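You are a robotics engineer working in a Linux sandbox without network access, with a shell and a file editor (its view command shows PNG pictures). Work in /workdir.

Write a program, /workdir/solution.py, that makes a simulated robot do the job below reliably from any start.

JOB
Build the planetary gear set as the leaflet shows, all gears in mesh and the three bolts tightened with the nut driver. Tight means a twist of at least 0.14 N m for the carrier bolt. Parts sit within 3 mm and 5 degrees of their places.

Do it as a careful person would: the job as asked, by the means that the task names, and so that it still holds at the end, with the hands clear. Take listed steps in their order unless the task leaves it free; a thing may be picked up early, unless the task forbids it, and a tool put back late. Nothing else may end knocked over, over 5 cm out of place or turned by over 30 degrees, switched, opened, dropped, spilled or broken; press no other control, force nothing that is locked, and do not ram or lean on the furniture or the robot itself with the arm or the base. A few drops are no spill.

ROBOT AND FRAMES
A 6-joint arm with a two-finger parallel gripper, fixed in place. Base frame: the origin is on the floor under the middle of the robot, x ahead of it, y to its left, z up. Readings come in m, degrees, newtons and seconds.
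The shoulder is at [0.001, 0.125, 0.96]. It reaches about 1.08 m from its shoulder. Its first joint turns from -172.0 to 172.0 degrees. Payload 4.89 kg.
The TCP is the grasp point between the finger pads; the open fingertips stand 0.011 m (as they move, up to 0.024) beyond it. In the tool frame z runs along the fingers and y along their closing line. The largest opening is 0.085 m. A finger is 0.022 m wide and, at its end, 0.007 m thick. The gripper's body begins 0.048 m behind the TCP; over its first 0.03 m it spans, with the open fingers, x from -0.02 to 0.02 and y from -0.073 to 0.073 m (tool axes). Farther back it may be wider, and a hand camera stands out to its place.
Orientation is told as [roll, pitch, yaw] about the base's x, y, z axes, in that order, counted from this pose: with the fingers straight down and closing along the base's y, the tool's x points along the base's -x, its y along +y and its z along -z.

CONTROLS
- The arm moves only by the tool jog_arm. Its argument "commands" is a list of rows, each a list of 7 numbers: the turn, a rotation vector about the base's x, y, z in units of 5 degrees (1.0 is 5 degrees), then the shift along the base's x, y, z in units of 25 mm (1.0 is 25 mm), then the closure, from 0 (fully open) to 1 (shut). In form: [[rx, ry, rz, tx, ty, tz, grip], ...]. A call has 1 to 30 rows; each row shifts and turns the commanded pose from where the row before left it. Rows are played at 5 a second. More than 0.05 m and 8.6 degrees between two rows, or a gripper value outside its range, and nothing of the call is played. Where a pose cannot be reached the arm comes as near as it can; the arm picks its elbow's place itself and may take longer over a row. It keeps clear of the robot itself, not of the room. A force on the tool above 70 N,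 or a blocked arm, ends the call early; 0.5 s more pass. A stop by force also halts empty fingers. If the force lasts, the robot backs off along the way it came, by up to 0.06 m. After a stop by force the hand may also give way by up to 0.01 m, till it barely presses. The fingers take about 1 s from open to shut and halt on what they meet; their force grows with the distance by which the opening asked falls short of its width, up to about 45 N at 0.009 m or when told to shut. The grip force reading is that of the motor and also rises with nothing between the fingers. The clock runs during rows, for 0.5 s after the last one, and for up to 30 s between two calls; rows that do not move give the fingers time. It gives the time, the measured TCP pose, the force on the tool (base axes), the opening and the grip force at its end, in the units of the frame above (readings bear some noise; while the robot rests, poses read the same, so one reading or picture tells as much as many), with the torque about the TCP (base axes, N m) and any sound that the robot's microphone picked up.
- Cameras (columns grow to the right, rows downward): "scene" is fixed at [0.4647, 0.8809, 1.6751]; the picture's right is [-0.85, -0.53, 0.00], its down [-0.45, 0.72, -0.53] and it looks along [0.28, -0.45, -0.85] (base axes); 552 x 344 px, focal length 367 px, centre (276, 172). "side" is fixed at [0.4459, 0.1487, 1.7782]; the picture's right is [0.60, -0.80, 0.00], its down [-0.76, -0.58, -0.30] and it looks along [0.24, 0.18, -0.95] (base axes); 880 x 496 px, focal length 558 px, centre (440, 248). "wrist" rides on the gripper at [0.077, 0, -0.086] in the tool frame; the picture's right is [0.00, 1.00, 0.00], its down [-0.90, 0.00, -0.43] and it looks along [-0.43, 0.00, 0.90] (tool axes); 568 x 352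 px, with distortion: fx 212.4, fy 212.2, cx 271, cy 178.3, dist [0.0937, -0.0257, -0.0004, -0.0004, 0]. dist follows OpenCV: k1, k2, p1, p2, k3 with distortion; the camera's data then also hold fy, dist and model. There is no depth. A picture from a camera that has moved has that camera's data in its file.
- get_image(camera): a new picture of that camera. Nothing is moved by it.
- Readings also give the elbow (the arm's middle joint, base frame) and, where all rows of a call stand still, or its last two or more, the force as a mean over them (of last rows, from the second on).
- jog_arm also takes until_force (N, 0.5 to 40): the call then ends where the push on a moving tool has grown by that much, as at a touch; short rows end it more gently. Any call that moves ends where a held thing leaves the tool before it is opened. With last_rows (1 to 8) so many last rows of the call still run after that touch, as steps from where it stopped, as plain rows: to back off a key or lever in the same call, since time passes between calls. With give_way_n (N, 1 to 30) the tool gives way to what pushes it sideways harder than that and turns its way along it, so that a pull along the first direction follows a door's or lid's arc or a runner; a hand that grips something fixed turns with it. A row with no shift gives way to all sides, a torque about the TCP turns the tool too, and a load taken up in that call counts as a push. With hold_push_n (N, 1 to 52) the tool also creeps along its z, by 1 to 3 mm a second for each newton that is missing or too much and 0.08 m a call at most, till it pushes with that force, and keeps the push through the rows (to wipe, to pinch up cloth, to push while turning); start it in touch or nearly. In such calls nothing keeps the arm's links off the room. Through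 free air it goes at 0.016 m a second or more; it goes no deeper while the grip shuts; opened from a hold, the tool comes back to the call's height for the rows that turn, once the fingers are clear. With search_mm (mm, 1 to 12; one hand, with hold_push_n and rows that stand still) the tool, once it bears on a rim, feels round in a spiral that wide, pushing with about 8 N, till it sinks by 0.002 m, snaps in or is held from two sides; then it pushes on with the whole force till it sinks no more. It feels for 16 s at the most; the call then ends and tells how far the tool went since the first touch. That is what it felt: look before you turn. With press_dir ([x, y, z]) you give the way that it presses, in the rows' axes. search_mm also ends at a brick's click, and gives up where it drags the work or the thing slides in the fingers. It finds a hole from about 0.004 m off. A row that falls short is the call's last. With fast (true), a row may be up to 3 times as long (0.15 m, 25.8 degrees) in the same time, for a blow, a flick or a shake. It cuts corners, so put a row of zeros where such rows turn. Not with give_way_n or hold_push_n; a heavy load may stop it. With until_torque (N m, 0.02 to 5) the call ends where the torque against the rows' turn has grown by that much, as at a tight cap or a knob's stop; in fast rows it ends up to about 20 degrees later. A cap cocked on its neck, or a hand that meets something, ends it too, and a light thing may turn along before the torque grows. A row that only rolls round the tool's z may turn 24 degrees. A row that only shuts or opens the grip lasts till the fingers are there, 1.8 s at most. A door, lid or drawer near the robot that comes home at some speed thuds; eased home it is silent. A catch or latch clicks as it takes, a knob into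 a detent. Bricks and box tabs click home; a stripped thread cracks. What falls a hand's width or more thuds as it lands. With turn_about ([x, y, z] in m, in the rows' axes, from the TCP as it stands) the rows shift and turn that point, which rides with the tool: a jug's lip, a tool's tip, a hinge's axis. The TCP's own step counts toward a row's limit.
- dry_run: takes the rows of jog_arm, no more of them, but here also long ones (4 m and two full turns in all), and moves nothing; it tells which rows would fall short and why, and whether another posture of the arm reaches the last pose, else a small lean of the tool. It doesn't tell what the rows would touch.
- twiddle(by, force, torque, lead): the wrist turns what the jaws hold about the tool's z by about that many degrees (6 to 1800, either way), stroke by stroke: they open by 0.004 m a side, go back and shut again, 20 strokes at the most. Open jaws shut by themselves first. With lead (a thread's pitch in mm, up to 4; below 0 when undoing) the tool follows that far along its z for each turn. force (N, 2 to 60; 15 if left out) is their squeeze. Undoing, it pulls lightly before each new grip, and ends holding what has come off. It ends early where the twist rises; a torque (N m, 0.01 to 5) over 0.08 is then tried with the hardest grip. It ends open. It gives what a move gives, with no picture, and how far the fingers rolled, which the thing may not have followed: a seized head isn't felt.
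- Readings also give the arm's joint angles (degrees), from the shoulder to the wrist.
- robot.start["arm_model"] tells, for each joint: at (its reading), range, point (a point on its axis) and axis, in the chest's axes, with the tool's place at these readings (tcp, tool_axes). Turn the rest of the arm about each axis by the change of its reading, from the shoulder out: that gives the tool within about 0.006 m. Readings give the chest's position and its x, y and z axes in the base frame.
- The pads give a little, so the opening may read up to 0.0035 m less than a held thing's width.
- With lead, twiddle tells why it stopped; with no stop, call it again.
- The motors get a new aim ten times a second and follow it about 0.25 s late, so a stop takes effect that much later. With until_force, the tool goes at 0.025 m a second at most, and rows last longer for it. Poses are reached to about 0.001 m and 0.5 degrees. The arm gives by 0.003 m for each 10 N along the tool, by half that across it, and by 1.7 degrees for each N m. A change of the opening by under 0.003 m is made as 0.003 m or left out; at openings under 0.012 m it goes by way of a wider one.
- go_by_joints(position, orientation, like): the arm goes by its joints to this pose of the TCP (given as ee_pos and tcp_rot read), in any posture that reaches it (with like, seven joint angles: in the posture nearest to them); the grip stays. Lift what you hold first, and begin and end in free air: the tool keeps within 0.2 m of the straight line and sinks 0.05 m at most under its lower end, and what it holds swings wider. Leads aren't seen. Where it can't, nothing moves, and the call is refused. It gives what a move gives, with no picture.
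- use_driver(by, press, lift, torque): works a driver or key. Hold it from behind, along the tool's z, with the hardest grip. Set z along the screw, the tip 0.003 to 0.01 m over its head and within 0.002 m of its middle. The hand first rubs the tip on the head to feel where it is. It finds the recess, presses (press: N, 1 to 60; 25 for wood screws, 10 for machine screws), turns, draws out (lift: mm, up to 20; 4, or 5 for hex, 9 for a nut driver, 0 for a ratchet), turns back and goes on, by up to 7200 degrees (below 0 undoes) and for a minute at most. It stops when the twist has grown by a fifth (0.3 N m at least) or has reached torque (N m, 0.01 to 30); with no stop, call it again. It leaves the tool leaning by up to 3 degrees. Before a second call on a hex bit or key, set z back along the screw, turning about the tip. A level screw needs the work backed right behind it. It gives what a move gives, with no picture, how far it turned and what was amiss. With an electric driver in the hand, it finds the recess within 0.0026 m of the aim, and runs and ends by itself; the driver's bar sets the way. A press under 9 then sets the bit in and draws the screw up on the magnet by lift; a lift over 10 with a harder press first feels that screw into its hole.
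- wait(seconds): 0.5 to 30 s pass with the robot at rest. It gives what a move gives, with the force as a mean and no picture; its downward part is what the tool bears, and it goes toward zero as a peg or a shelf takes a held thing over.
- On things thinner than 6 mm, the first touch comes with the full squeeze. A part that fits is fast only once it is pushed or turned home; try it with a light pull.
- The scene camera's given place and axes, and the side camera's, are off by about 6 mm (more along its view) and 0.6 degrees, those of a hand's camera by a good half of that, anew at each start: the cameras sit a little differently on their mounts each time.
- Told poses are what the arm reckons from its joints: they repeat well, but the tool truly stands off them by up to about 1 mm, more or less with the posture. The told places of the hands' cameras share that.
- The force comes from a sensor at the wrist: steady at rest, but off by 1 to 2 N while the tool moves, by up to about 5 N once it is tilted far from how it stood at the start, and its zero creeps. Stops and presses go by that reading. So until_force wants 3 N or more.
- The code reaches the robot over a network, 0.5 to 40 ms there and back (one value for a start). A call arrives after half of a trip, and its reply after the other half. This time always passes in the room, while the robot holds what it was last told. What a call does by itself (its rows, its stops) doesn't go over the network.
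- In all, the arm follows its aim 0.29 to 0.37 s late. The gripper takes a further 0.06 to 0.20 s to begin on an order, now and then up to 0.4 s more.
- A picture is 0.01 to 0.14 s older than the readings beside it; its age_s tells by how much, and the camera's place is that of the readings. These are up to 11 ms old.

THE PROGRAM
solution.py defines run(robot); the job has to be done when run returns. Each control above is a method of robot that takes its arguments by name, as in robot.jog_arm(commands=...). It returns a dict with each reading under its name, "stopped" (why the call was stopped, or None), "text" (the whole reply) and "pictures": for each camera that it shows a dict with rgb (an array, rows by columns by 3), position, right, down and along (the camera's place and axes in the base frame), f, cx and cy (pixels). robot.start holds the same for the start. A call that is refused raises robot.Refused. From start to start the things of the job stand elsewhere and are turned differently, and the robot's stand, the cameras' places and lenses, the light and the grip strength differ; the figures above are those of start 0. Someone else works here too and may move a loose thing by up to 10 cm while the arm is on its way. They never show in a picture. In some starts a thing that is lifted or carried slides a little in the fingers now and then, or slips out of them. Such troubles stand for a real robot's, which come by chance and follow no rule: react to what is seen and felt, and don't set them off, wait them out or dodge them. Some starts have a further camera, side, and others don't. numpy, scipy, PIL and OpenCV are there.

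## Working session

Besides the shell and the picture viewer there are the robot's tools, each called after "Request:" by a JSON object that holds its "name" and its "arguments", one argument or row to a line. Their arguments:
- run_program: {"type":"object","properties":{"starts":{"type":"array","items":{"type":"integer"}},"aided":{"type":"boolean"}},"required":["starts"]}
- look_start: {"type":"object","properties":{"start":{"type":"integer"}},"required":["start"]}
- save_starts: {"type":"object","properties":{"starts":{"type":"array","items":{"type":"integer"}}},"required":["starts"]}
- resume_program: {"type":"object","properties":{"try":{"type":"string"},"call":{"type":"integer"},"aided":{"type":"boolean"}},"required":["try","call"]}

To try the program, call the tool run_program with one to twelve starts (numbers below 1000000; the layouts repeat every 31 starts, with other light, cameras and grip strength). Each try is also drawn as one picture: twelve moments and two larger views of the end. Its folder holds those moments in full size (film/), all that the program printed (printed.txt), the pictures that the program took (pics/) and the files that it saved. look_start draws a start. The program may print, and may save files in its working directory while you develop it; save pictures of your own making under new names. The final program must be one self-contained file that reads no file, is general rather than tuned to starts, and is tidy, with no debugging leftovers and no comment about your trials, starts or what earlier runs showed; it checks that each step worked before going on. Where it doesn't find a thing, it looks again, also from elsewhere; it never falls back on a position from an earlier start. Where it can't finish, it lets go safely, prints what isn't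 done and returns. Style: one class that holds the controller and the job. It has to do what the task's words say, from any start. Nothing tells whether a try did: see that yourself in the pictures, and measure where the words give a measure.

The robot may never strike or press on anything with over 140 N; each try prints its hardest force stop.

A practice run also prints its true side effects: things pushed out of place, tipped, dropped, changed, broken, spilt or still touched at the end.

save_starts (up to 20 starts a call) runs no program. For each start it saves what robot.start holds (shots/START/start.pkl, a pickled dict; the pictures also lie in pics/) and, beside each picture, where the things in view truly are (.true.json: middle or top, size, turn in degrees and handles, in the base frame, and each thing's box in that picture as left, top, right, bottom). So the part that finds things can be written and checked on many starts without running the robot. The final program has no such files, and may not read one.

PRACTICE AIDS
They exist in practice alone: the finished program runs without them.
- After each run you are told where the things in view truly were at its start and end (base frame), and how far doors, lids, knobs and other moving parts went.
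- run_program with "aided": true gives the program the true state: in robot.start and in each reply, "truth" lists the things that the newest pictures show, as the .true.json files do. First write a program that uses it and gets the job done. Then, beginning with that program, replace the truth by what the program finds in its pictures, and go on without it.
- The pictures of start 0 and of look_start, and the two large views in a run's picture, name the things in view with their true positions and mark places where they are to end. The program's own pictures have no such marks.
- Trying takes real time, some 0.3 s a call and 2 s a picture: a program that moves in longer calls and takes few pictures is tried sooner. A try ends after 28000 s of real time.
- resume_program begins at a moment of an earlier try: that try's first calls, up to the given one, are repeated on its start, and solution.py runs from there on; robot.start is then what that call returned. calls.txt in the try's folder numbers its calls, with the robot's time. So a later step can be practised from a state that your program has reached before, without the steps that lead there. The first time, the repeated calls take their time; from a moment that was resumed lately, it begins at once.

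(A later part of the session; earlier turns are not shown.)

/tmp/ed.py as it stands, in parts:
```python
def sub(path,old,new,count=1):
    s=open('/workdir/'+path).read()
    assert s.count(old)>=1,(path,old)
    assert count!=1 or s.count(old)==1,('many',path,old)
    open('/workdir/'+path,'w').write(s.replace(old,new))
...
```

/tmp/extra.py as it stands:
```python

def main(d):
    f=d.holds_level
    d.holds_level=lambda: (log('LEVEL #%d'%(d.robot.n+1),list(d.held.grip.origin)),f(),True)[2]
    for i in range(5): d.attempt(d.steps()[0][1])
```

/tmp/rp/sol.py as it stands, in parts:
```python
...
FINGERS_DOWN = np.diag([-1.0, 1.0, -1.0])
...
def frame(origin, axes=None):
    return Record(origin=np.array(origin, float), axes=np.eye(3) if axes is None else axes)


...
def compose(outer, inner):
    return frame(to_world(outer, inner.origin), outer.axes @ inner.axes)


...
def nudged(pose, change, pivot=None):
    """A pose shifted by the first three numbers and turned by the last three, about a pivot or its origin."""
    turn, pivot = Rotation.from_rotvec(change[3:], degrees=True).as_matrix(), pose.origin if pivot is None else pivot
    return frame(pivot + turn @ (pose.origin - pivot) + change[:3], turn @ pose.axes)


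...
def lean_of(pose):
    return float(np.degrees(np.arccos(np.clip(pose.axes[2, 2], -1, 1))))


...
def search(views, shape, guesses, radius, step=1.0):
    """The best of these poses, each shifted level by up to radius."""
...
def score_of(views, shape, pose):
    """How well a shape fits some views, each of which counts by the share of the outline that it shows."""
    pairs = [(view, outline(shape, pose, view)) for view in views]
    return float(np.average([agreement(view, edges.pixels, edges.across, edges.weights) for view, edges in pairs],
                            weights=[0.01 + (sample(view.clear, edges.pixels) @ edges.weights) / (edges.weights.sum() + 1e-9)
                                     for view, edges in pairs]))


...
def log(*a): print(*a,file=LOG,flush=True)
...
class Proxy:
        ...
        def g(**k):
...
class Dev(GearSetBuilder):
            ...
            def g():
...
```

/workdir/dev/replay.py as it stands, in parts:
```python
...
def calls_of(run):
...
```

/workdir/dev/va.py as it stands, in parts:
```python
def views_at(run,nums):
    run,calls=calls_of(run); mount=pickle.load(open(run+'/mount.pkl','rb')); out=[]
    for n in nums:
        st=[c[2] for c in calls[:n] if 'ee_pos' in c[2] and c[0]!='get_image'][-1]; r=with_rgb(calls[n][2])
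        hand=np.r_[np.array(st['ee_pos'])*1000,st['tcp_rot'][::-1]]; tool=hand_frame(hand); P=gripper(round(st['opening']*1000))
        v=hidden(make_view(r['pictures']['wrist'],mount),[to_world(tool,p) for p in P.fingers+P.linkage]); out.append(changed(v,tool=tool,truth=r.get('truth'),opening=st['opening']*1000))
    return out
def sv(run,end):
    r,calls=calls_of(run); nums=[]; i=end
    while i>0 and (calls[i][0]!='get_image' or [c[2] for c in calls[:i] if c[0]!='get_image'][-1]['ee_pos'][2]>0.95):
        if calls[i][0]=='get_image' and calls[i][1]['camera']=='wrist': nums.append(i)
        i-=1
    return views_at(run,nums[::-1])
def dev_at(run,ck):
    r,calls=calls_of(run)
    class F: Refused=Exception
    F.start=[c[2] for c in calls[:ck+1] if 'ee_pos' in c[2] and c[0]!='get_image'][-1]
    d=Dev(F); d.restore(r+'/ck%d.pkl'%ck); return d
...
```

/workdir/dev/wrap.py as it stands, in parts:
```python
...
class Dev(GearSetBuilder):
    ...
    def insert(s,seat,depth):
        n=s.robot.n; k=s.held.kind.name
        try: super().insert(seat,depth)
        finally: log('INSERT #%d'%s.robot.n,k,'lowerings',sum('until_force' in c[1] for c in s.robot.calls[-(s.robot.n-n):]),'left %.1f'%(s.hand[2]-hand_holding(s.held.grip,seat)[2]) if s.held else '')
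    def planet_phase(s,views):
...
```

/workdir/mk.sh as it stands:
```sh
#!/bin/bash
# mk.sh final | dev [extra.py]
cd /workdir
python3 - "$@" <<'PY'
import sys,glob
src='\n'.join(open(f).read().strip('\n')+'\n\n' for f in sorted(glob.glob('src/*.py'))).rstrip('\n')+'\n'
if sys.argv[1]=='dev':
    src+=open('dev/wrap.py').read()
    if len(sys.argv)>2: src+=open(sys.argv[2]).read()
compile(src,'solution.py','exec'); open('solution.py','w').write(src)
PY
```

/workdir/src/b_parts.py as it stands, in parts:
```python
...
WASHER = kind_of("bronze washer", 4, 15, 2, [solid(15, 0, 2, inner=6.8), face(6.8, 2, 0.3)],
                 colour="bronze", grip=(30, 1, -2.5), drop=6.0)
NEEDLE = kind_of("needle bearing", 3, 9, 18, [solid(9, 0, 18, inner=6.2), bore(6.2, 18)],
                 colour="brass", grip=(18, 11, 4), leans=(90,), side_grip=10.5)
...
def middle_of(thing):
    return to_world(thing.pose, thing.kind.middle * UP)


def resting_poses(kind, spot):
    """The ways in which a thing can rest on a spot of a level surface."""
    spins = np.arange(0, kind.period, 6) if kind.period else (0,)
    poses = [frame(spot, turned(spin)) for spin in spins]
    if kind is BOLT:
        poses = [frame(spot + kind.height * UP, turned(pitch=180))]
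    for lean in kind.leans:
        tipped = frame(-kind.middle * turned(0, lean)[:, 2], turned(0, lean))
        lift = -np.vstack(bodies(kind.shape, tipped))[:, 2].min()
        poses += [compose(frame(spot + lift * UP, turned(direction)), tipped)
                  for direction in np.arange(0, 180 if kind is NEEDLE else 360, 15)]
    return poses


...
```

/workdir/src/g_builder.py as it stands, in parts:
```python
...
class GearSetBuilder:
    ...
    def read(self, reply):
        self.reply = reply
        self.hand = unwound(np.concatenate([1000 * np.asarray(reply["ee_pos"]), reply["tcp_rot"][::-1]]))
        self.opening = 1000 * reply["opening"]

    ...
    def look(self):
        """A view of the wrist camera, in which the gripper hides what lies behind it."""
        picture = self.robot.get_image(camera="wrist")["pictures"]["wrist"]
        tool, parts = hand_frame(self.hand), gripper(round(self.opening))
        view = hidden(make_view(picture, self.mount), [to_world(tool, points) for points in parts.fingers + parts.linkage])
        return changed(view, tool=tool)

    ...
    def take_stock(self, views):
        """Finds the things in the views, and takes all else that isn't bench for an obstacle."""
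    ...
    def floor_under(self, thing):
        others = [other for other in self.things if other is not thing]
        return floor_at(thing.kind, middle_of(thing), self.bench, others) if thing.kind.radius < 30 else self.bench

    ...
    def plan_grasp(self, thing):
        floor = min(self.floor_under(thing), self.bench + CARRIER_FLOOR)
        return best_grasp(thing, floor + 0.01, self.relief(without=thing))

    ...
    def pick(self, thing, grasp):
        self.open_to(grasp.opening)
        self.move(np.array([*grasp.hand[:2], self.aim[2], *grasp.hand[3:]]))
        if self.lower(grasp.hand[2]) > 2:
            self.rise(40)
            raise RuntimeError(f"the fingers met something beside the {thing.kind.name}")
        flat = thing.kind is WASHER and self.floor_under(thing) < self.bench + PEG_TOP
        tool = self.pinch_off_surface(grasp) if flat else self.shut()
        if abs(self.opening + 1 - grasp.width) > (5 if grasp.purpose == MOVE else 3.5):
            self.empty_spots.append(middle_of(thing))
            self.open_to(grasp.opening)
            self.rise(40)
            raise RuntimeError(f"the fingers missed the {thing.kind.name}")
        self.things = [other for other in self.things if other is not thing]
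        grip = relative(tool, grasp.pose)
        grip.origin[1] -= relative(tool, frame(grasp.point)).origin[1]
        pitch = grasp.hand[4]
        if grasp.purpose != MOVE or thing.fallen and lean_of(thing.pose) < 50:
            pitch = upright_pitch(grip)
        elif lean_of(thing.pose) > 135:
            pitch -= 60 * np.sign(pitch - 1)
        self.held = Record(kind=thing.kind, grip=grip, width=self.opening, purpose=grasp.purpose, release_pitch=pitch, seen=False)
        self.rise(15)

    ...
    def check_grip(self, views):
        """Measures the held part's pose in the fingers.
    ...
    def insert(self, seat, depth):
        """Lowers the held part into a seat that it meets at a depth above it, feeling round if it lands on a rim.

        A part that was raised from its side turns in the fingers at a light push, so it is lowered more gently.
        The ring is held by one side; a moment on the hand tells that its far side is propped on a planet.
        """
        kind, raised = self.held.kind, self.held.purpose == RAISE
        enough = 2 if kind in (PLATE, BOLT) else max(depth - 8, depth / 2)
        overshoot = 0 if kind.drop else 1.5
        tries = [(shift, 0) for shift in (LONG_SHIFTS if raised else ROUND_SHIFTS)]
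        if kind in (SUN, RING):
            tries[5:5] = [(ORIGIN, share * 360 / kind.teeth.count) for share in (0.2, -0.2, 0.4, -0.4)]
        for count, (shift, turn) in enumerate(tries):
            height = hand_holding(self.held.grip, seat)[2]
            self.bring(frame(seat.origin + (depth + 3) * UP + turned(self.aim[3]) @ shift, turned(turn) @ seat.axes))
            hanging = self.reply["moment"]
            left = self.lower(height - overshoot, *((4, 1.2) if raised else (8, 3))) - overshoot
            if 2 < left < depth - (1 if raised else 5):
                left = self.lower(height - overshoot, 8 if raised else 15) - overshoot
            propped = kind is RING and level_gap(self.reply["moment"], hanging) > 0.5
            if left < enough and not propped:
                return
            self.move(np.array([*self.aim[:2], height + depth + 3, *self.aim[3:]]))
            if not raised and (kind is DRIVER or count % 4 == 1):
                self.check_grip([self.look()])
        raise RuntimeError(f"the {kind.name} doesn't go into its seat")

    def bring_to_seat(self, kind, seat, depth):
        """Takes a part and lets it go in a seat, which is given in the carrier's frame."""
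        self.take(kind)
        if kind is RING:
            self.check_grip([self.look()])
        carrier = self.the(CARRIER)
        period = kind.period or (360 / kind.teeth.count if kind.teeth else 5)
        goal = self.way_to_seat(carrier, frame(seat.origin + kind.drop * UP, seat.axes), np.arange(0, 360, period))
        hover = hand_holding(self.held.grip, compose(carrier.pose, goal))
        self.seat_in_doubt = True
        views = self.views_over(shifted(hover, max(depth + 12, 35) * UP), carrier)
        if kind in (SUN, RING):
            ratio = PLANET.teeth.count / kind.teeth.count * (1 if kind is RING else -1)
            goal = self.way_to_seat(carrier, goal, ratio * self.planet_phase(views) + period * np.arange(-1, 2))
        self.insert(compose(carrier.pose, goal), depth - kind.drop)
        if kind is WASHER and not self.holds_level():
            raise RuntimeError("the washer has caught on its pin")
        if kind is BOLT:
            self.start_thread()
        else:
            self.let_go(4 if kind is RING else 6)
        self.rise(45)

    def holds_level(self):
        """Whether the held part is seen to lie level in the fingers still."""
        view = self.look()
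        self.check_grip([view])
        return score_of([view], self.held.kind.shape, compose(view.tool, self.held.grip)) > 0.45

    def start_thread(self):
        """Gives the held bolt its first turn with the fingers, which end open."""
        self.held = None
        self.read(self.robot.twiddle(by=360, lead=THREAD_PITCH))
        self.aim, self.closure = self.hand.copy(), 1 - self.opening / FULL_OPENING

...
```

View /tmp/o.png

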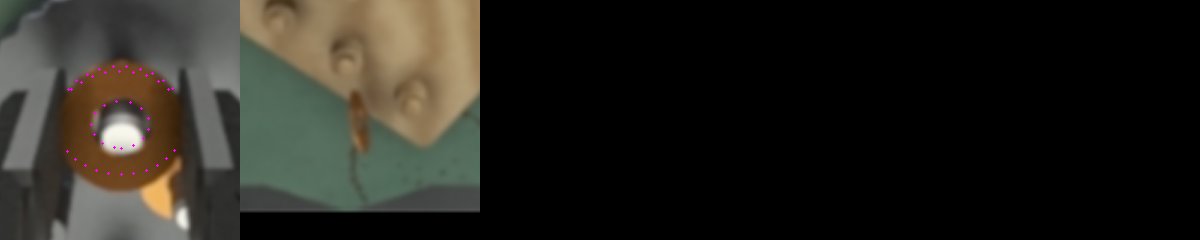

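```bash
cd /workdir && sed -n '/^def kind_of/,/^[A-Z]/p' src/b_parts.py | head -20; python3 - <<'E'
import sys,re; sys.path.insert(0,'dev')
from ed import *
p='src/g_builder.py'
sub(p,"""        view = self.look()
        self.check_grip([view])
        return score_of([view], self.held.kind.shape, compose(view.tool, self.held.grip)) > 0.45
""","""        view = self.look()
        guesses = [compose(view.tool, nudged(self.held.grip, np.array([0, 0, slide, 0, tilt, 0])))
                   for slide in range(-12, 3, 2) for tilt in range(-50, 51, 10)]
        level, tilted = (score_of([view], self.held.kind.shape, search([view], self.held.kind.shape, poses, 4))
                         for poses in ([pose for pose in guesses if lean_of(pose) < 15], guesses))
        return tilted < level + 0.15
""")
sub(p,"flat = thing.kind is WASHER and self.floor_under(thing)","flat = thing.kind is WASHER and lean_of(thing.pose) < 45 and self.floor_under(thing)")
sub('src/b_parts.py','colour="bronze", grip=(30, 1, -2.5), drop=6.0)','colour="bronze", grip=(30, 1, -2.5), drop=6.0, leans=(90,), side_grip=1)')
sub('src/b_parts.py','180 if kind is NEEDLE else 360','180 if kind in (NEEDLE, WASHER) else 360')
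E
grep -n "side_grip" src/b_parts.py | cut -c1-150
cat > /tmp/t.py <<'E'
exec(open('/workdir/dev/pre.py').read())
import re,glob,sys
def test(view,g):
    guesses = [compose(view.tool, nudged(g, np.array([0, 0, slide, 0, tilt, 0]))) for slide in range(-12, 3, 2) for tilt in range(-50, 51, 10)]
    return '%.2f/%.2f'%tuple(score_of([view], WASHER.shape, search([view], WASHER.shape, poses, 4)) for poses in ([pose for pose in guesses if lean_of(pose) < 15], [pose for pose in guesses if lean_of(pose) > 15]))
for f in sorted(glob.glob('/workdir/runs/069*/log.txt')):
    run=f.split('/')[-2]; L=[l for l in open(f) if not l.startswith('   #')]
    for a,l in zip(L,L[1:]):
        m=re.match(r'GRIP #(\d+) bronze washer \[(.*?)\] change \[(.*?)\]',l)
        if m and a.startswith('INSERT'): print(test(views_at(run,[int(m[1])])[0],frame(np.array(m[2].split(),float)-np.array(m[3].split(),float),FINGERS_DOWN)),end=' ')
r,calls=calls_of('067_start502'); n=[i for i,c in enumerate(calls) if c[0]=='get_image' and c[1]['camera']=='wrist'][0]
v=views_at('067_start502',[n])[0]; print('\nBAD',test(v,frame(np.array([-4.,0,19.5]),FINGERS_DOWN)),test(v,frame(np.array([0,0,15.]),FINGERS_DOWN)))
d=dev_at('069_start513',99)
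for e in (145,177,208):
    d.take_stock(sv('069_start513',e)); W=[t for t in d.things if t.kind is WASHER]; print([(round(t.score,2),middle_of(t).round().astype(int),round(lean_of(t.pose))) for t in W])
    for t in W: g=d.plan_grasp(t); print(g and (g.purpose,g.hand))
    d.things=[t for t in d.things if t.kind is not WASHER]
E
python3 /tmp/t.py
```

```text
def kind_of(name, count, radius, height, shape, **more):
    """A kind of thing.

    period: the turn after which it looks the same, if it is not round.
    colour, band: the colour map in which the survey finds it, between these radii.
    middle: the height of the middle of its bulk.
    grip: the width that the fingers take, the height of the contact and that of the fingertips.
    leans, side_grip: how its axis leans when it lies on its side, and from which height the fingers take it then.
    drop: how far over its seat it is let go, where the fingers have no room to follow.
    seated_score: the least score with which it counts as seen in its seat.
    """
    traits = dict(period=None, colour="steel", band=(0, radius), middle=height / 2, grip=None, teeth=None,
                  leans=(), side_grip=None, drop=0.0, seated_score=0.39)
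    return Record(name=name, count=count, radius=radius, height=height, shape=shape, **{**traits, **more})


PINS = 41.25 * heading(np.array([0.0, 120.0, 240.0]))
60:    leans, side_grip: how its axis leans when it lies on its side, and from which height the fingers take it then.
65:                  leans=(), side_grip=None, drop=0.0, seated_score=0.39)
85:                 colour="bronze", grip=(30, 1, -2.5), drop=6.0, leans=(90,), side_grip=1)
87:                 colour="brass", grip=(18, 11, 4), leans=(90,), side_grip=10.5)
91:              middle=16, grip=(22.4, 46, 36), teeth=Record(count=18, radii=(21.5,), z=18), leans=(90, 110), side_grip=36)
102:               colour="brass", band=(0, 9), grip=(10, 22, 18.5), leans=(76, 88, 102), side_grip=19.5, seated_score=0.28)
106:    colour="blue", middle=85, grip=(30, 88, 68), leans=(90,), side_grip=72)
0.95/0.80 0.73/0.78 0.74/0.76 0.72/0.74 0.94/0.81 0.71/0.78 0.70/0.74 0.67/0.71 0.93/0.83 0.65/0.65 0.45/0.51 0.70/0.73 0.95/0.66 0.63/0.68 0.66/0.72 0.63/0.63 0.93/0.69 0.51/0.49 0.71/0.74 0.69/0.69 0.90/0.71 0.71/0.71 0.70/0.73 0.93/0.68 0.67/0.68 0.68/0.67 0.69/0.72 0.91/0.72 0.54/0.55 0.70/0.73 0.70/0.71 
BAD 0.72/0.83 0.82/0.83
[(0.45, array([1161, -234,  754]), 91)]
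None
[(0.46, array([1123, -213,  755]), 98)]
None
[(0.52, array([1157, -222,  755]), 91)]
None
```

```bash
cd /workdir && python3 - <<'E'
import sys,re,glob,collections; sys.path.insert(0,'dev')
from ed import *
p='src/g_builder.py'; s=open(p).read()
a=s.index('    def holds_level'); b=s.index('    def start_thread'); s=s[:a]+s[b:]
open(p,'w').write(s)
sub(p,"""        if kind is WASHER and not self.holds_level():
            raise RuntimeError("the washer has caught on its pin")
""","")
sub(p,"flat = thing.kind is WASHER and lean_of(thing.pose) < 45 and self.floor_under(thing)","flat = thing.kind is WASHER and self.floor_under(thing)")
sub('src/b_parts.py','drop=6.0, leans=(90,), side_grip=1)','drop=6.0)')
sub('src/b_parts.py','180 if kind in (NEEDLE, WASHER) else 360','180 if kind is NEEDLE else 360')
n=0
for f in sorted(glob.glob('runs/0[3-6]*/log.txt')):
    L=open(f).read().split('\n')
    for i,l in enumerate(L):
        m=re.match(r'INSERT #(\d+) bronze washer lowerings (\d+) left (\S+)',l)
        if m:
            n+=1
            if int(m[2])>1 or float(m[3])>1.5:
                z=[re.search(r'\[\s*\S+\s+\S+\s+([\d.]+)',x)[1] for x in L[max(i-60,0):i] if "'until_force'" in x][-int(m[2]):]
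                print(f[5:17],l[7:],z[-5:],[x.split('}')[0][-2:] for x in L[max(i-60,0):i] if "'until_force'" in x][-min(int(m[2]),5):])
print(n)
print(collections.Counter(re.search(r'(\S+)\s+\S+\s*\] ',l)[1] for f in glob.glob('runs/0[3-6]*/log.txt') for l in open(f) if l.startswith('PICK') and 'washer fit' in l))
E
```

```text
032_start226 #132 bronze washer lowerings 4 left 1.5 ['789.9', '789.5', '786.8', '776.4'] [' 8', ' 8', ' 8', '15']
324
Counter({'0.': 338, '-8.': 8})
```

```bash
cd /workdir && python3 - <<'E'
import sys; sys.path.insert(0,'dev')
from ed import *
p='src/g_builder.py'
sub(p,"8 if raised else 15) - overshoot","8 if raised or kind is WASHER else 15) - overshoot")
sub(p,"A part that was raised from its side turns in the fingers at a light push, so it is lowered more gently.","A washer, or a part that was raised from its side, turns in the fingers at a light push, so it is lowered more gently.")
E
grep -B7 -A1 "TROUBLE #198" runs/069_start514/log.txt | cut -c1-150 | grep -v TRUTH; for r in 508 514; do grep -B60 -m1 "driver has shifted" runs/069_start$r/log.txt | grep "^GRIP\|^STROKE" | tail -4 | cut -c1-150; done
printf '\ndef main(d):\n    for i in range(5): d.attempt(d.steps()[0][1])\n' > /tmp/extra.py; ./mk.sh dev /tmp/extra.py
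```

```text
PICK #192 planet gear fit cost 0.0 [349.   454.67 765.72  55.29   0.     0.  ] 53.5
   #193 jog 1  t=374 [348.5 454.4 811. ] [59.9 -0.1  0.1] F [-0.3, -0.2, -0.5] M [0.05, -0.02, 0.01] op 53.8 0.0    
   #194 jog 2  t=375 [349.1 455.2 811. ] [55.4 -0.1  0. ] F [-0.1, 0.1, -0.4] M [0.0, -0.01, 0.0] op 53.8 0.0    
   #195 jog 15 {'until_force': 5.0} t=379 [349.  454.7 765.4] [55.4 -0.1  0.1] F [-0.1, -0.2, -0.1] M [0.05, 0.0, 0.01] op 53.8 0.1    
   #196 jog 1  t=380 [349.  454.7 765.4] [55.4 -0.1  0.1] F [0.3, -0.3, -0.1] M [0.05, 0.05, 0.0] op 0.0 25.0    
   #197 jog 1  t=382 [349.  454.7 765.4] [55.4 -0.1  0.1] F [0.1, -0.2, 0.2] M [0.05, 0.04, 0.0] op 53.8 0.0    
   #198 jog 4  t=383 [348.8 454.8 806. ] [55.4 -0.1  0.1] F [0.1, 0.4, -0.4] M [-0.04, 0.01, -0.01] op 53.8 0.0    
TROUBLE #198 RuntimeError('the fingers missed the planet gear') in ['fit', 'bring_to_seat', 'take', 'pick', 'pick']
STROKE #617 False level 9.7 [649.35 337.51 868.58] real 2178s
GRIP #618 nut driver [-0.56  0.33 97.07] change [ 0.13  0.   -0.22] [-0.    0.09  0.  ] score 0.10 
STROKE #621 False level 13.1 [649.35 337.51 868.35] real 2218s
GRIP #622 nut driver [ -0.87   0.34 101.02] change [-0.31  0.01  3.95] [-0.   -0.17 -0.  ] score 0.11 
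STROKE #639 False level 10.7 [612.61 561.6  869.66] real 2256s
GRIP #640 nut driver [ 2.57 -0.51 97.98] change [-0.22  0.    0.06] [-0.   -0.14  0.  ] score 0.35 
STROKE #643 False level 9.3 [613.91 561.6  869.71] real 2298s
GRIP #644 nut driver [ 3.86 -0.5  97.82] change [ 1.29  0.01 -0.16] [-0.    0.87 -0.  ] score 0.34 
```

Request:
{"name": "run_program", "arguments": {
  "starts": [513,544],
  "aided": true
}}

```text
start 513: the program ran to its end; ended at 355 s after 171 calls; force stops 0; side effects: none; picture: runs/070_start513/film.png
truly, at the start (base frame, m): planet carrier middle [0.688, 0.382, 0.757], turned -89.0 degrees; bronze thrust washer middle [0.637, 0.732, 0.759], turned -83.0 degrees; bronze thrust washer middle [0.643, 0.684, 0.759], turned -83.0 degrees; bronze thrust washer middle [0.649, 0.636, 0.759], turned -83.0 degrees; bronze thrust washer middle [0.655, 0.589, 0.759], turned -83.0 degrees; needle bearing middle [0.754, 0.596, 0.749], turned -26.0 degrees; planet gear middle [0.599, 0.256, 0.749], turned 16.0 degrees; needle bearing middle [0.666, 0.517, 0.749], turned -178.0 degrees; planet gear middle [0.592, 0.126, 0.749], turned 100.0 degrees; needle bearing middle [0.508, 0.644, 0.749], turned -66.0 degrees; planet gear middle [0.55, 0.478, 0.749], turned -38.0 degrees; sun gear middle [0.783, 0.541, 0.768], turned -97.0 degrees; ring gear middle [0.798, 0.187, 0.756], turned 164.0 degrees; carrier plate middle [0.802, 0.707, 0.75], turned 119.0 degrees; thrust bearing middle [0.746, 0.003, 0.745], turned -107.0 degrees; carrier bolt middle [0.873, 0.421, 0.747], turned 33.0 degrees
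truly, at the end (base frame, m): planet carrier middle [0.688, 0.382, 0.757], turned -89.0 degrees; bronze thrust washer middle [0.689, 0.341, 0.751], turned -153.0 degrees; bronze thrust washer middle [0.652, 0.402, 0.751], turned -155.0 degrees; bronze thrust washer middle [0.723, 0.403, 0.751], turned -134.0 degrees; bronze thrust washer middle [0.688, 0.382, 0.751], turned -84.0 degrees; needle bearing middle [0.754, 0.596, 0.749], turned -26.0 degrees; planet gear middle [0.599, 0.256, 0.749], turned 16.0 degrees; needle bearing middle [0.666, 0.517, 0.749], turned -178.0 degrees; planet gear middle [0.592, 0.126, 0.749], turned 100.0 degrees; needle bearing middle [0.508, 0.644, 0.749], turned -66.0 degrees; planet gear middle [0.55, 0.478, 0.749], turned -38.0 degrees; sun gear middle [0.783, 0.541, 0.768], turned -97.0 degrees; ring gear middle [0.798, 0.187, 0.756], turned 164.0 degrees; carrier plate middle [0.802, 0.707, 0.75], turned 119.0 degrees; thrust bearing middle [0.746, 0.003, 0.745], turned -107.0 degrees; carrier bolt middle [0.873, 0.421, 0.747], turned 33.0 degrees

start 544: the program ran to its end; ended at 1762 s after 856 calls; force stops 0; side effects: none; picture: runs/070_start544/film.png
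truly, at the start (base frame, m): planet carrier middle [0.688, 0.382, 0.757], turned -89.0 degrees; bronze thrust washer middle [0.637, 0.732, 0.759], turned -83.0 degrees; bronze thrust washer middle [0.643, 0.684, 0.759], turned -83.0 degrees; bronze thrust washer middle [0.649, 0.636, 0.759], turned -83.0 degrees; bronze thrust washer middle [0.655, 0.589, 0.759], turned -83.0 degrees; needle bearing middle [0.754, 0.596, 0.749], turned -26.0 degrees; planet gear middle [0.599, 0.256, 0.749], turned 16.0 degrees; needle bearing middle [0.666, 0.517, 0.749], turned -178.0 degrees; planet gear middle [0.592, 0.126, 0.749], turned 100.0 degrees; needle bearing middle [0.508, 0.644, 0.749], turned -66.0 degrees; planet gear middle [0.55, 0.478, 0.749], turned -38.0 degrees; sun gear middle [0.783, 0.541, 0.768], turned -97.0 degrees; ring gear middle [0.798, 0.187, 0.756], turned 164.0 degrees; carrier plate middle [0.802, 0.707, 0.75], turned 119.0 degrees; thrust bearing middle [0.746, 0.003, 0.745], turned -107.0 degrees; carrier bolt middle [0.873, 0.421, 0.747], turned 33.0 degrees
truly, at the end (base frame, m): planet carrier middle [0.688, 0.382, 0.757], turned -89.0 degrees; bronze thrust washer middle [0.689, 0.341, 0.751], turned -18.0 degrees; bronze thrust washer middle [0.652, 0.403, 0.751], turned -145.0 degrees; bronze thrust washer middle [0.723, 0.404, 0.751], turned -129.0 degrees; bronze thrust washer middle [0.688, 0.382, 0.751], turned -148.0 degrees; needle bearing middle [0.754, 0.596, 0.749], turned -26.0 degrees; planet gear middle [0.599, 0.256, 0.749], turned 16.0 degrees; needle bearing middle [0.666, 0.517, 0.749], turned -178.0 degrees; planet gear middle [0.592, 0.126, 0.749], turned 100.0 degrees; needle bearing middle [0.508, 0.644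, 0.749], turned -66.0 degrees; planet gear middle [0.55, 0.478, 0.749], turned -38.0 degrees; sun gear middle [0.783, 0.541, 0.768], turned -97.0 degrees; ring gear middle [0.798, 0.187, 0.756], turned 164.0 degrees; carrier plate middle [0.802, 0.707, 0.75], turned 119.0 degrees; thrust bearing middle [0.746, 0.003, 0.745], turned -107.0 degrees; carrier bolt middle [0.873, 0.421, 0.747], turned 33.0 degrees
```

```bash
cd /workdir && grep -h "^PICK\|^GRIP\|^INSERT\|^TROUBLE" runs/070_*/log.txt | sed 's/bronze washer/w/' | grep -A2 " -8\. \| 8\. \|16\. \|TROUBLE" | cut -c1-150
```

```text
PICK #103 w fit cost 10.1 [637.69 735.66 782.15  84.    -8.     0.  ] 42
TROUBLE #109 RuntimeError('the fingers missed the w') in ['fit', 'bring_to_seat', 'take', 'pick', 'pick']
PICK #149 w fit cost 0.1 [573.06 728.44 772.15  60.     0.     0.  ] 42
GRIP #166 w [ 0.25 -0.12 23.79] change [-0.25 -0.12  0.  ] [0. 0. 0.] score 0.83 TRUE d=[ 0.26 -0.22 -0.39] tilt 180 
--
PICK #101 w fit cost 10.4 [636.87 736.23 781.34  96.    -8.     0.  ] 42
TROUBLE #107 RuntimeError('the fingers missed the w') in ['fit', 'bring_to_seat', 'take', 'pick', 'pick']
PICK #150 w fit cost 9.4 [622.24 731.93 781.34  96.    -8.     0.  ] 42
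TROUBLE #156 RuntimeError('the fingers missed the w') in ['fit', 'bring_to_seat', 'take', 'pick', 'pick']
PICK #194 w fit cost 5.6 [603.53 725.35 771.34  24.     0.     0.  ] 42
GRIP #220 w [ 0.85 -0.41 29.  ] change [-0.36 -0.41  4.5 ] [0. 0. 0.] score 0.87 TRUE d=[ 3.83  0.09 -5.9 ] tilt 0 
--
TROUBLE #223 RuntimeError('the w slipped out of the fingers') in ['fit', 'bring_to_seat', 'insert', 'insert', 'lower', 'play']
PICK #264 w move cost 5.7 [683.83 316.9  772.34  77.08   0.     0.  ] 42
TROUBLE #332 RuntimeError('the w slipped out of the fingers') in ['fit', 'bring_to_seat', 'take', 'pick', 'pick', 'rise', 'move', 'follow', 'play']
PICK #375 w move cost 7.9 [686.32 316.55 772.34  62.67   0.     0.  ] 42
PICK #397 w fit cost 0.1 [811.13 320.42 762.34  29.05   0.     0.  ] 42
TROUBLE #474 RuntimeError('the fingers missed the w') in ['fit', 'bring_to_seat', 'take', 'pick', 'pick']
PICK #517 w fit cost 0.0 [808.52 318.13 762.34  24.     0.     0.  ] 42
TROUBLE #541 RuntimeError('the w slipped out of the fingers') in ['fit', 'bring_to_seat', 'views_over', 'look_from', 'travel', 'follow', 'play']
PICK #584 w fit cost 0.3 [808.74 306.56 762.34  36.     0.     0.  ] 42
TROUBLE #661 RuntimeError('the fingers missed the w') in ['fit', 'bring_to_seat', 'take', 'pick', 'pick']
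PICK #706 w fit cost 0.5 [809.61 306.58 762.34  48.     0.     0.  ] 42
TROUBLE #721 RuntimeError('the w slipped out of the fingers') in ['fit', 'bring_to_seat', 'views_over', 'look_from', 'travel', 'follow', 'play']
PICK #767 w move cost 23.0 [756.3  342.92 772.   -37.97  25.     0.  ] 42
PICK #800 w fit cost 0.0 [813.26 318.25 762.34  21.92   0.     0.  ] 42
--
TROUBLE #820 RuntimeError('the w slipped out of the fingers') in ['fit', 'bring_to_seat', 'insert', 'insert', 'lower', 'play']
```

```bash
cd /workdir && for f in runs/0[3-7]*/log.txt; do grep -A5 "^PICK.*washer fit.* -8\. " $f | grep -A2 "until_force" | sed "s/{'until_force': 5.0}//" | cut -c4-125 | sed -n '2p;6p' | sed "s|^|${f:5:12} |"; done; echo; sed -n '/^PICK #397/,+22p' runs/070_start544/log.txt | cut -c4-135; grep CALIB runs/070_*/log.txt
```

```text
031_start124 #106 jog 1  t=224 [737.  631.3 779.4] [48.3 -8.  -0.1] F [-0.2, -0.2, 0.5] M [0.03, -0.04, 0.01] op 29.6 31.9    
032_start124 #105 jog 1  t=223 [737.4 631.1 780. ] [48.2 -8.  -0.1] F [-0.7, -0.8, 0.6] M [0.11, -0.11, 0.0] op 29.6 31.6    
036_start232 #136 jog 1  t=312 [625.9 400.7 766.6] [12.3 -8.  -0.1] F [0.5, 0.2, 1.7] M [0.02, 0.03, 0.01] op 0.0 28.4 stopped in row 1
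051_start310 #118 jog 1  t=250 [736.5 630.9 780.1] [48.1 -7.8  0. ] F [-0.6, -0.2, -0.1] M [0.03, -0.09, 0.01] op 29.5 38.7    
051_start327 #106 jog 1  t=231 [637.9 728.8 780. ] [107.8  -8.   -0.2] F [0.6, 0.6, -0.1] M [-0.05, 0.12, 0.03] op 29.3 31.3    
054_start363 #105 jog 1  t=221 [637.7 710.8 779.5] [47.9 -8.   0.1] F [-0.4, 0.6, 0.6] M [-0.11, -0.1, -0.04] op 30.0 41.6    
058_start372 #111 jog 1  t=241 [737.9 630.9 779.3] [47.9 -8.  -0.1] F [-0.6, 0.0, 0.5] M [0.02, -0.06, 0.01] op 29.5 37.7    
069_start513 #108 jog 1  t=225 [639.  727.8 789.1] [71.9 -8.3 -0.8] F [3.4, -5.0, 11.9] M [-0.08, -0.34, -0.06] op 6.4 33.2    
070_start513 #107 jog 1  t=226 [638.7 736.  790.3] [83.9 -8.  -0.2] F [-0.2, -2.8, 11.6] M [0.06, 0.01, -0.01] op 3.9 30.3    
070_start544 #105 jog 1  t=232 [638.4 736.5 788.4] [96.2 -8.1 -0.3] F [0.6, -0.8, 9.4] M [-0.04, -0.06, -0.02] op 0.0 31.0    
070_start544 #154 jog 1  t=338 [622.7 732.3 786.5] [96.1 -8.1 -0.4] F [0.1, -0.6, 7.8] M [-0.09, 0.01, -0.03] op 0.0 31.2    

K #397 bronze washer fit cost 0.1 [811.13 320.42 762.34  29.05   0.     0.  ] 42
#398 jog 1  t=831 [810.8 320.1 807.2] [29.1 -0.1  0. ] F [-0.1, -0.3, -0.1] M [0.04, -0.01, 0.01] op 42.4 0.0    
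#399 jog 2  t=832 [810.8 320.1 807.2] [29.1 -0.1  0. ] F [0.1, -0.3, 0.1] M [0.04, 0.04, 0.0] op 42.4 0.0    
#400 jog 16 {'until_force': 5.0} t=836 [811.  320.1 762.5] [29.1 -0.1  0. ] F [0.6, -0.8, -0.1] M [0.11, 0.08, 0.01] op 42.4 0.1    
#401 jog 1  t=837 [811.  320.  762.6] [29.1 -0.1  0. ] F [0.2, -0.4, -0.1] M [0.06, 0.03, 0.02] op 37.7 0.1    
#402 jog 2  t=838 [811.5 320.7 768.8] [29.1 -0.1  0. ] F [0.0, -0.6, 0.0] M [0.06, 0.01, -0.02] op 37.7 0.0    
#403 jog 4 {'until_force': 5.0} t=840 [811.6 320.5 762.7] [29.1 -0.1  0. ] F [0.2, -0.2, 0.4] M [0.04, 0.01, 0.0] op 37.7 0.1 stoppe
#404 jog 1  t=841 [811.6 320.4 762.6] [29.1 -0.1  0. ] F [-2.4, -1.0, 9.0] M [-0.02, 0.15, 0.03] op 37.7 0.5    
#405 jog 1  t=842 [812.  320.4 763.1] [29.1 -0.1  0. ] F [-2.0, -1.2, 9.9] M [0.03, 0.17, -0.01] op 32.3 2.5    
#406 jog 1  t=843 [811.6 320.8 763.3] [29.1 -0.1  0. ] F [-1.6, -1.4, 11.6] M [0.04, 0.15, -0.01] op 29.3 5.9    
#407 jog 1  t=845 [812.  320.5 765.5] [29.1 -0.4  0.1] F [-0.4, -1.4, 13.7] M [0.01, 0.01, -0.02] op 23.2 1.2    
#408 jog 1  t=846 [812.  320.5 765.5] [29.1 -0.4  0.1] F [0.0, -1.5, 13.9] M [0.04, 0.07, -0.01] op 23.2 0.5    
#409 jog 28  t=852 [811.2 320.6 768.2] [29.1 -0.1  0.3] F [0.6, -0.4, -0.7] M [0.04, 0.09, -0.02] op 22.8 0.0    
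#410 jog 1  t=853 [811.2 320.6 768.2] [29.1 -0.1  0.3] F [0.5, -0.7, -0.3] M [0.08, 0.08, -0.02] op 36.8 0.0    
#411 jog 2  t=854 [811.2 320.6 768.2] [29.1 -0.1  0.3] F [0.3, -0.5, -0.5] M [0.06, 0.04, -0.02] op 36.8 0.0    
#412 jog 4 {'until_force': 5.0} t=856 [811.  321.  762.9] [29.1 -0.1  0.2] F [0.4, -0.6, 0.7] M [0.1, 0.04, 0.0] op 36.8 0.1 stopped
#413 jog 1  t=856 [811.1 320.8 762.7] [29.1 -0.1  0.1] F [-2.4, -1.0, 9.4] M [-0.1, 0.12, -0.01] op 37.2 1.3    
#414 jog 1  t=858 [811.4 320.7 763.2] [29.1 -0.1  0. ] F [-2.3, -1.7, 10.5] M [0.05, 0.14, -0.02] op 32.8 1.7    
#415 jog 1  t=859 [811.3 321.3 763.4] [29.1 -0.1  0. ] F [-2.0, -0.7, 9.3] M [0.05, 0.08, 0.02] op 29.3 5.2    
#416 jog 1  t=860 [811.9 320.4 764.8] [29.1 -0.1 -0.1] F [-0.7, -0.4, 12.1] M [0.06, 0.13, -0.01] op 27.6 0.4    
#417 jog 1  t=862 [811.9 320.6 765.5] [29.1 -0.2 -0.2] F [-2.5, -2.1, 13.6] M [-0.01, 0.18, 0.0] op 22.8 0.7    
#418 jog 28  t=863 [810.7 320.3 767.9] [29.1 -0.1 -0.1] F [0.3, -0.1, -0.4] M [0.0, 0.04, 0.01] op 22.4 0.1 stopped in row 5: the he
#419 jog 1  t=864 [810.7 320.3 767.8] [29.1 -0.1 -0.1] F [0.0, -0.4, -0.5] M [0.05, 0.0, -0.01] op 37.7 0.1    
runs/070_start513/log.txt:CALIBRATED [ 2.1  -1.91 -0.23 -0.2  -0.29  0.12] 739.6077888175072
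runs/070_start544/log.txt:CALIBRATED [ 0.56  3.54  1.93 -0.4  -0.01  0.16] 738.7971456633704
```

```bash
cd /workdir && ls && wc -l src/*.py && cat mk.sh && cat /tmp/extra.py; ls tries 2>/dev/null | tail -20
```

```text
dev
lib0.py
mk.sh
pics
runs
shots
show_truth.py
solution.py
src
start0
summ.py
   95 src/a_geometry.py
  150 src/b_parts.py
  222 src/c_vision.py
  309 src/d_survey.py
  184 src/e_robot.py
  122 src/f_grasps.py
  780 src/g_builder.py
 1862 total
#!/bin/bash
# mk.sh final | dev [extra.py]
cd /workdir
python3 - "$@" <<'PY'
import sys,glob
src='\n'.join(open(f).read().strip('\n')+'\n\n' for f in sorted(glob.glob('src/*.py'))).rstrip('\n')+'\n'
if sys.argv[1]=='dev':
    src+=open('dev/wrap.py').read()
    if len(sys.argv)>2: src+=open(sys.argv[2]).read()
compile(src,'solution.py','exec'); open('solution.py','w').write(src)
PY

def main(d):
    for i in range(5): d.attempt(d.steps()[0][1])
```

```bash
cd /workdir && cat src/f_grasps.py
```

```text
# ---------------------------------------------------------------- ways to take a part

FIT, RAISE, MOVE = "fit", "raise", "move"


def grasp_of(thing, purpose, cost, point, drop, yaw, pitch, width=None):
    """A way to take a thing: to fit it, to raise it upright or only to move it to a better place."""
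    width = width or thing.kind.grip[0]
    hand = pinching(point, drop, width, yaw, pitch)
    cost += 0.02 * abs(wrap(yaw - bearing(point - SHOULDER))) + 0.5 * (pitch < 0)
    return Record(purpose=purpose, cost=cost, point=point, hand=hand, width=width)


def leaning(pose, lean):
    """The pose of a driver in its stand, tipped toward the shoulder."""
    axis = heading(bearing(pose.origin - SHOULDER) - 90)
    return nudged(pose, np.concatenate([ORIGIN, lean * axis]), pose.origin + 16 * UP)


def upright_grasps(thing, floor):
    kind, spin = thing.kind, spin_of(thing.pose)
    _, contact, tips = kind.grip
    point = to_world(thing.pose, contact * UP)
    drop = min(contact - tips, point[2] - floor - 0.3)
    corner_drop = min(drop + 3, point[2] - floor - 1, contact - 6.5 * (kind is PLATE))
    for lean, turn in itertools.product((2, 4) if kind is DRIVER else (), (90, -90)):
        grasp, pose = grasp_of(thing, FIT, 15 * lean, point, drop, bearing(point - SHOULDER) + turn, 0), leaning(thing.pose, lean)
        yield changed(grasp, pose=pose, point=to_world(pose, contact * UP),
                      hand=hand_holding(relative(hand_frame(grasp.hand), thing.pose), pose))
    if kind is RING:
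        yield from wall_grasps(thing, point, drop)
        return
    for yaw, pitch in itertools.product(spin + np.arange(0, 360, 12), (0, 8, -8, 16, -16, 25, -25, 33, -33, 40, -40, 46)):
        direct = abs(pitch) < (20 if kind is WASHER else 1)
        yield grasp_of(thing, FIT if direct else MOVE, abs(pitch) + 200 * (not direct), point,
                       corner_drop if pitch else drop, yaw, pitch)
    if kind is not DRIVER:
        yield from stretched_grasps(thing, point, corner_drop)
        yield from edge_grasps(thing, point, drop, np.arange(0, 360, 12))


def wall_grasps(ring, middle, drop):
    """Ways to take the ring by its toothed wall or, where the fingers have no room for that, by its thin rim."""
    axis = ring.pose.axes[:, 2]
    for yaw, turn in itertools.product(spin_of(ring.pose) + np.arange(0, 360, 15), (90, -90)):
        outward = unit(np.cross(axis, heading(yaw + turn - 90)))
        for purpose, cost, pitch in ((FIT, 0, 0), (MOVE, 200, 20), (MOVE, 200, -20)):
            yield grasp_of(ring, purpose, cost, middle + RING_WALL * outward, drop, yaw, pitch)
        yield grasp_of(ring, MOVE, 250, to_world(ring.pose, 27 * UP) + RING_RIM * outward, 6, yaw, 0, 4)


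def stretched_grasps(thing, point, drop):
    """Ways to take a thing at the very end of the arm's reach, with only the leading corners of the pads."""
    covered = thing.kind.height - thing.kind.grip[1] + drop
    for turn, pitch, short in itertools.product((14, -24), (40, 44, 48, 52), (0, 4, 8, 11, 14)):
        yaw = bearing(SHOULDER - point) + turn
        if short < 0.85 * covered:
            yield grasp_of(thing, MOVE, 205 + pitch + 5 * short, point + short * heading(yaw), drop, yaw, pitch)


def edge_grasps(thing, point, drop, yaws, width=None):
    """Ways to take a thing that lies against another, with only the edges of the pads."""
    for yaw, shift in itertools.product(yaws, (6, -6, 9, -9)):
        yield grasp_of(thing, MOVE, 300 + 5 * abs(shift), point + shift * heading(yaw), drop, yaw, 0, width)


def fallen_grasps(thing, floor):
    """Ways to take a tilted thing, with the closing line across its axis, so that it can be set down level."""
    for grasp in upright_grasps(thing, floor):
        skew = abs(heading(grasp.hand[3] + 90) @ thing.pose.axes[:, 2])
        pitch = upright_pitch(relative(hand_frame(grasp.hand), thing.pose))
        if skew < 0.2 and abs(pitch) < 45:
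            yield changed(grasp, purpose=MOVE, cost=100 * skew + abs(pitch) + grasp.cost % 200 / 2)


def inverted_grasps(thing, floor):
    point = to_world(thing.pose, 21 * UP)
    for yaw, pitch in itertools.product(np.arange(0, 360, 12), (0, 15, -15, 30, -30, 42)):
        yield grasp_of(thing, MOVE, 200 + abs(pitch), point, point[2] - floor - 1, yaw, pitch)
    yield from edge_grasps(thing, point, point[2] - floor - 1, np.arange(0, 360, 12))


def side_grasps(thing, floor):
    kind, ends = thing.kind, [thing.pose]
    if kind is NEEDLE:
        ends.append(compose(thing.pose, frame(kind.height * UP, turned(pitch=180))))
    for pose in ends:
        yaw = bearing(pose.axes[:, 2])
        edge = to_world(pose, kind.side_grip * UP)
        depth = min(edge[2] - floor - 1, kind.radius - 0.5, 10)
        ways = [(RAISE, 160 - pitch, 0, pitch) for pitch in (60, 53, 46)]
        ways += [(MOVE, 200 + abs(pitch) + abs(wrap(turn, 180)), turn, pitch)
                 for turn in (0, 15, -15, 30, -30, 180, 165, 195, 150, 210) for pitch in (0, 15, -15, 28, -28, 38, -38, 45)]
        for (purpose, cost, turn, pitch), drop in itertools.product(ways, (depth, depth - 2)):
            behind, ahead = pad_chord(drop, pitch)
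            point = edge + ((ahead - behind) / 2 - 2 * (purpose == MOVE) - 0.2 * abs(wrap(turn, 180))) * heading(yaw)
            grasp = grasp_of(thing, purpose, cost + 3 * (depth - drop), point, drop, yaw + turn, pitch)
            yield changed(grasp, pose=pose)
        crosswise = (90, 100, 80, 108, 72, -90, -100, -80, -108, -72) if kind.height < 30 else ()
        for turn, pitch in itertools.product(crosswise, (0, 15, -15, 28, -28, 38, -38, 45)):
            yield grasp_of(thing, MOVE, 250 + abs(pitch) + 2 * abs(abs(turn) - 90), middle_of(thing), depth,
                           yaw + turn, pitch, kind.height)
        yield from edge_grasps(thing, middle_of(thing), depth, yaw + np.array(crosswise), kind.height)


def best_grasp(thing, floor, relief):
    """The cheapest way to take a thing that keeps clear of all else, or None."""
    lean = lean_of(thing.pose)
    ways = upright_grasps if lean < 45 else side_grasps if lean < 135 else inverted_grasps
    if thing.fallen and lean < 50:
        ways = fallen_grasps
    best = None
    for grasp in sorted(ways(thing, floor), key=lambda grasp: grasp.cost):
        if best and grasp.cost >= best.cost:
            break
        for play, penalty in ((12, 0), (6, 8)):
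            margin = margin_at(relief, grasp.hand, grasp.width + play)
            cost = grasp.cost + penalty + {2: 12, 4: 5, 8: 1, 14: 0}.get(margin, np.inf)
            if cost < (best.cost if best else np.inf):
                best = Record(**{"pose": thing.pose, **vars(grasp), "cost": cost, "opening": grasp.width + play})
    return best
```

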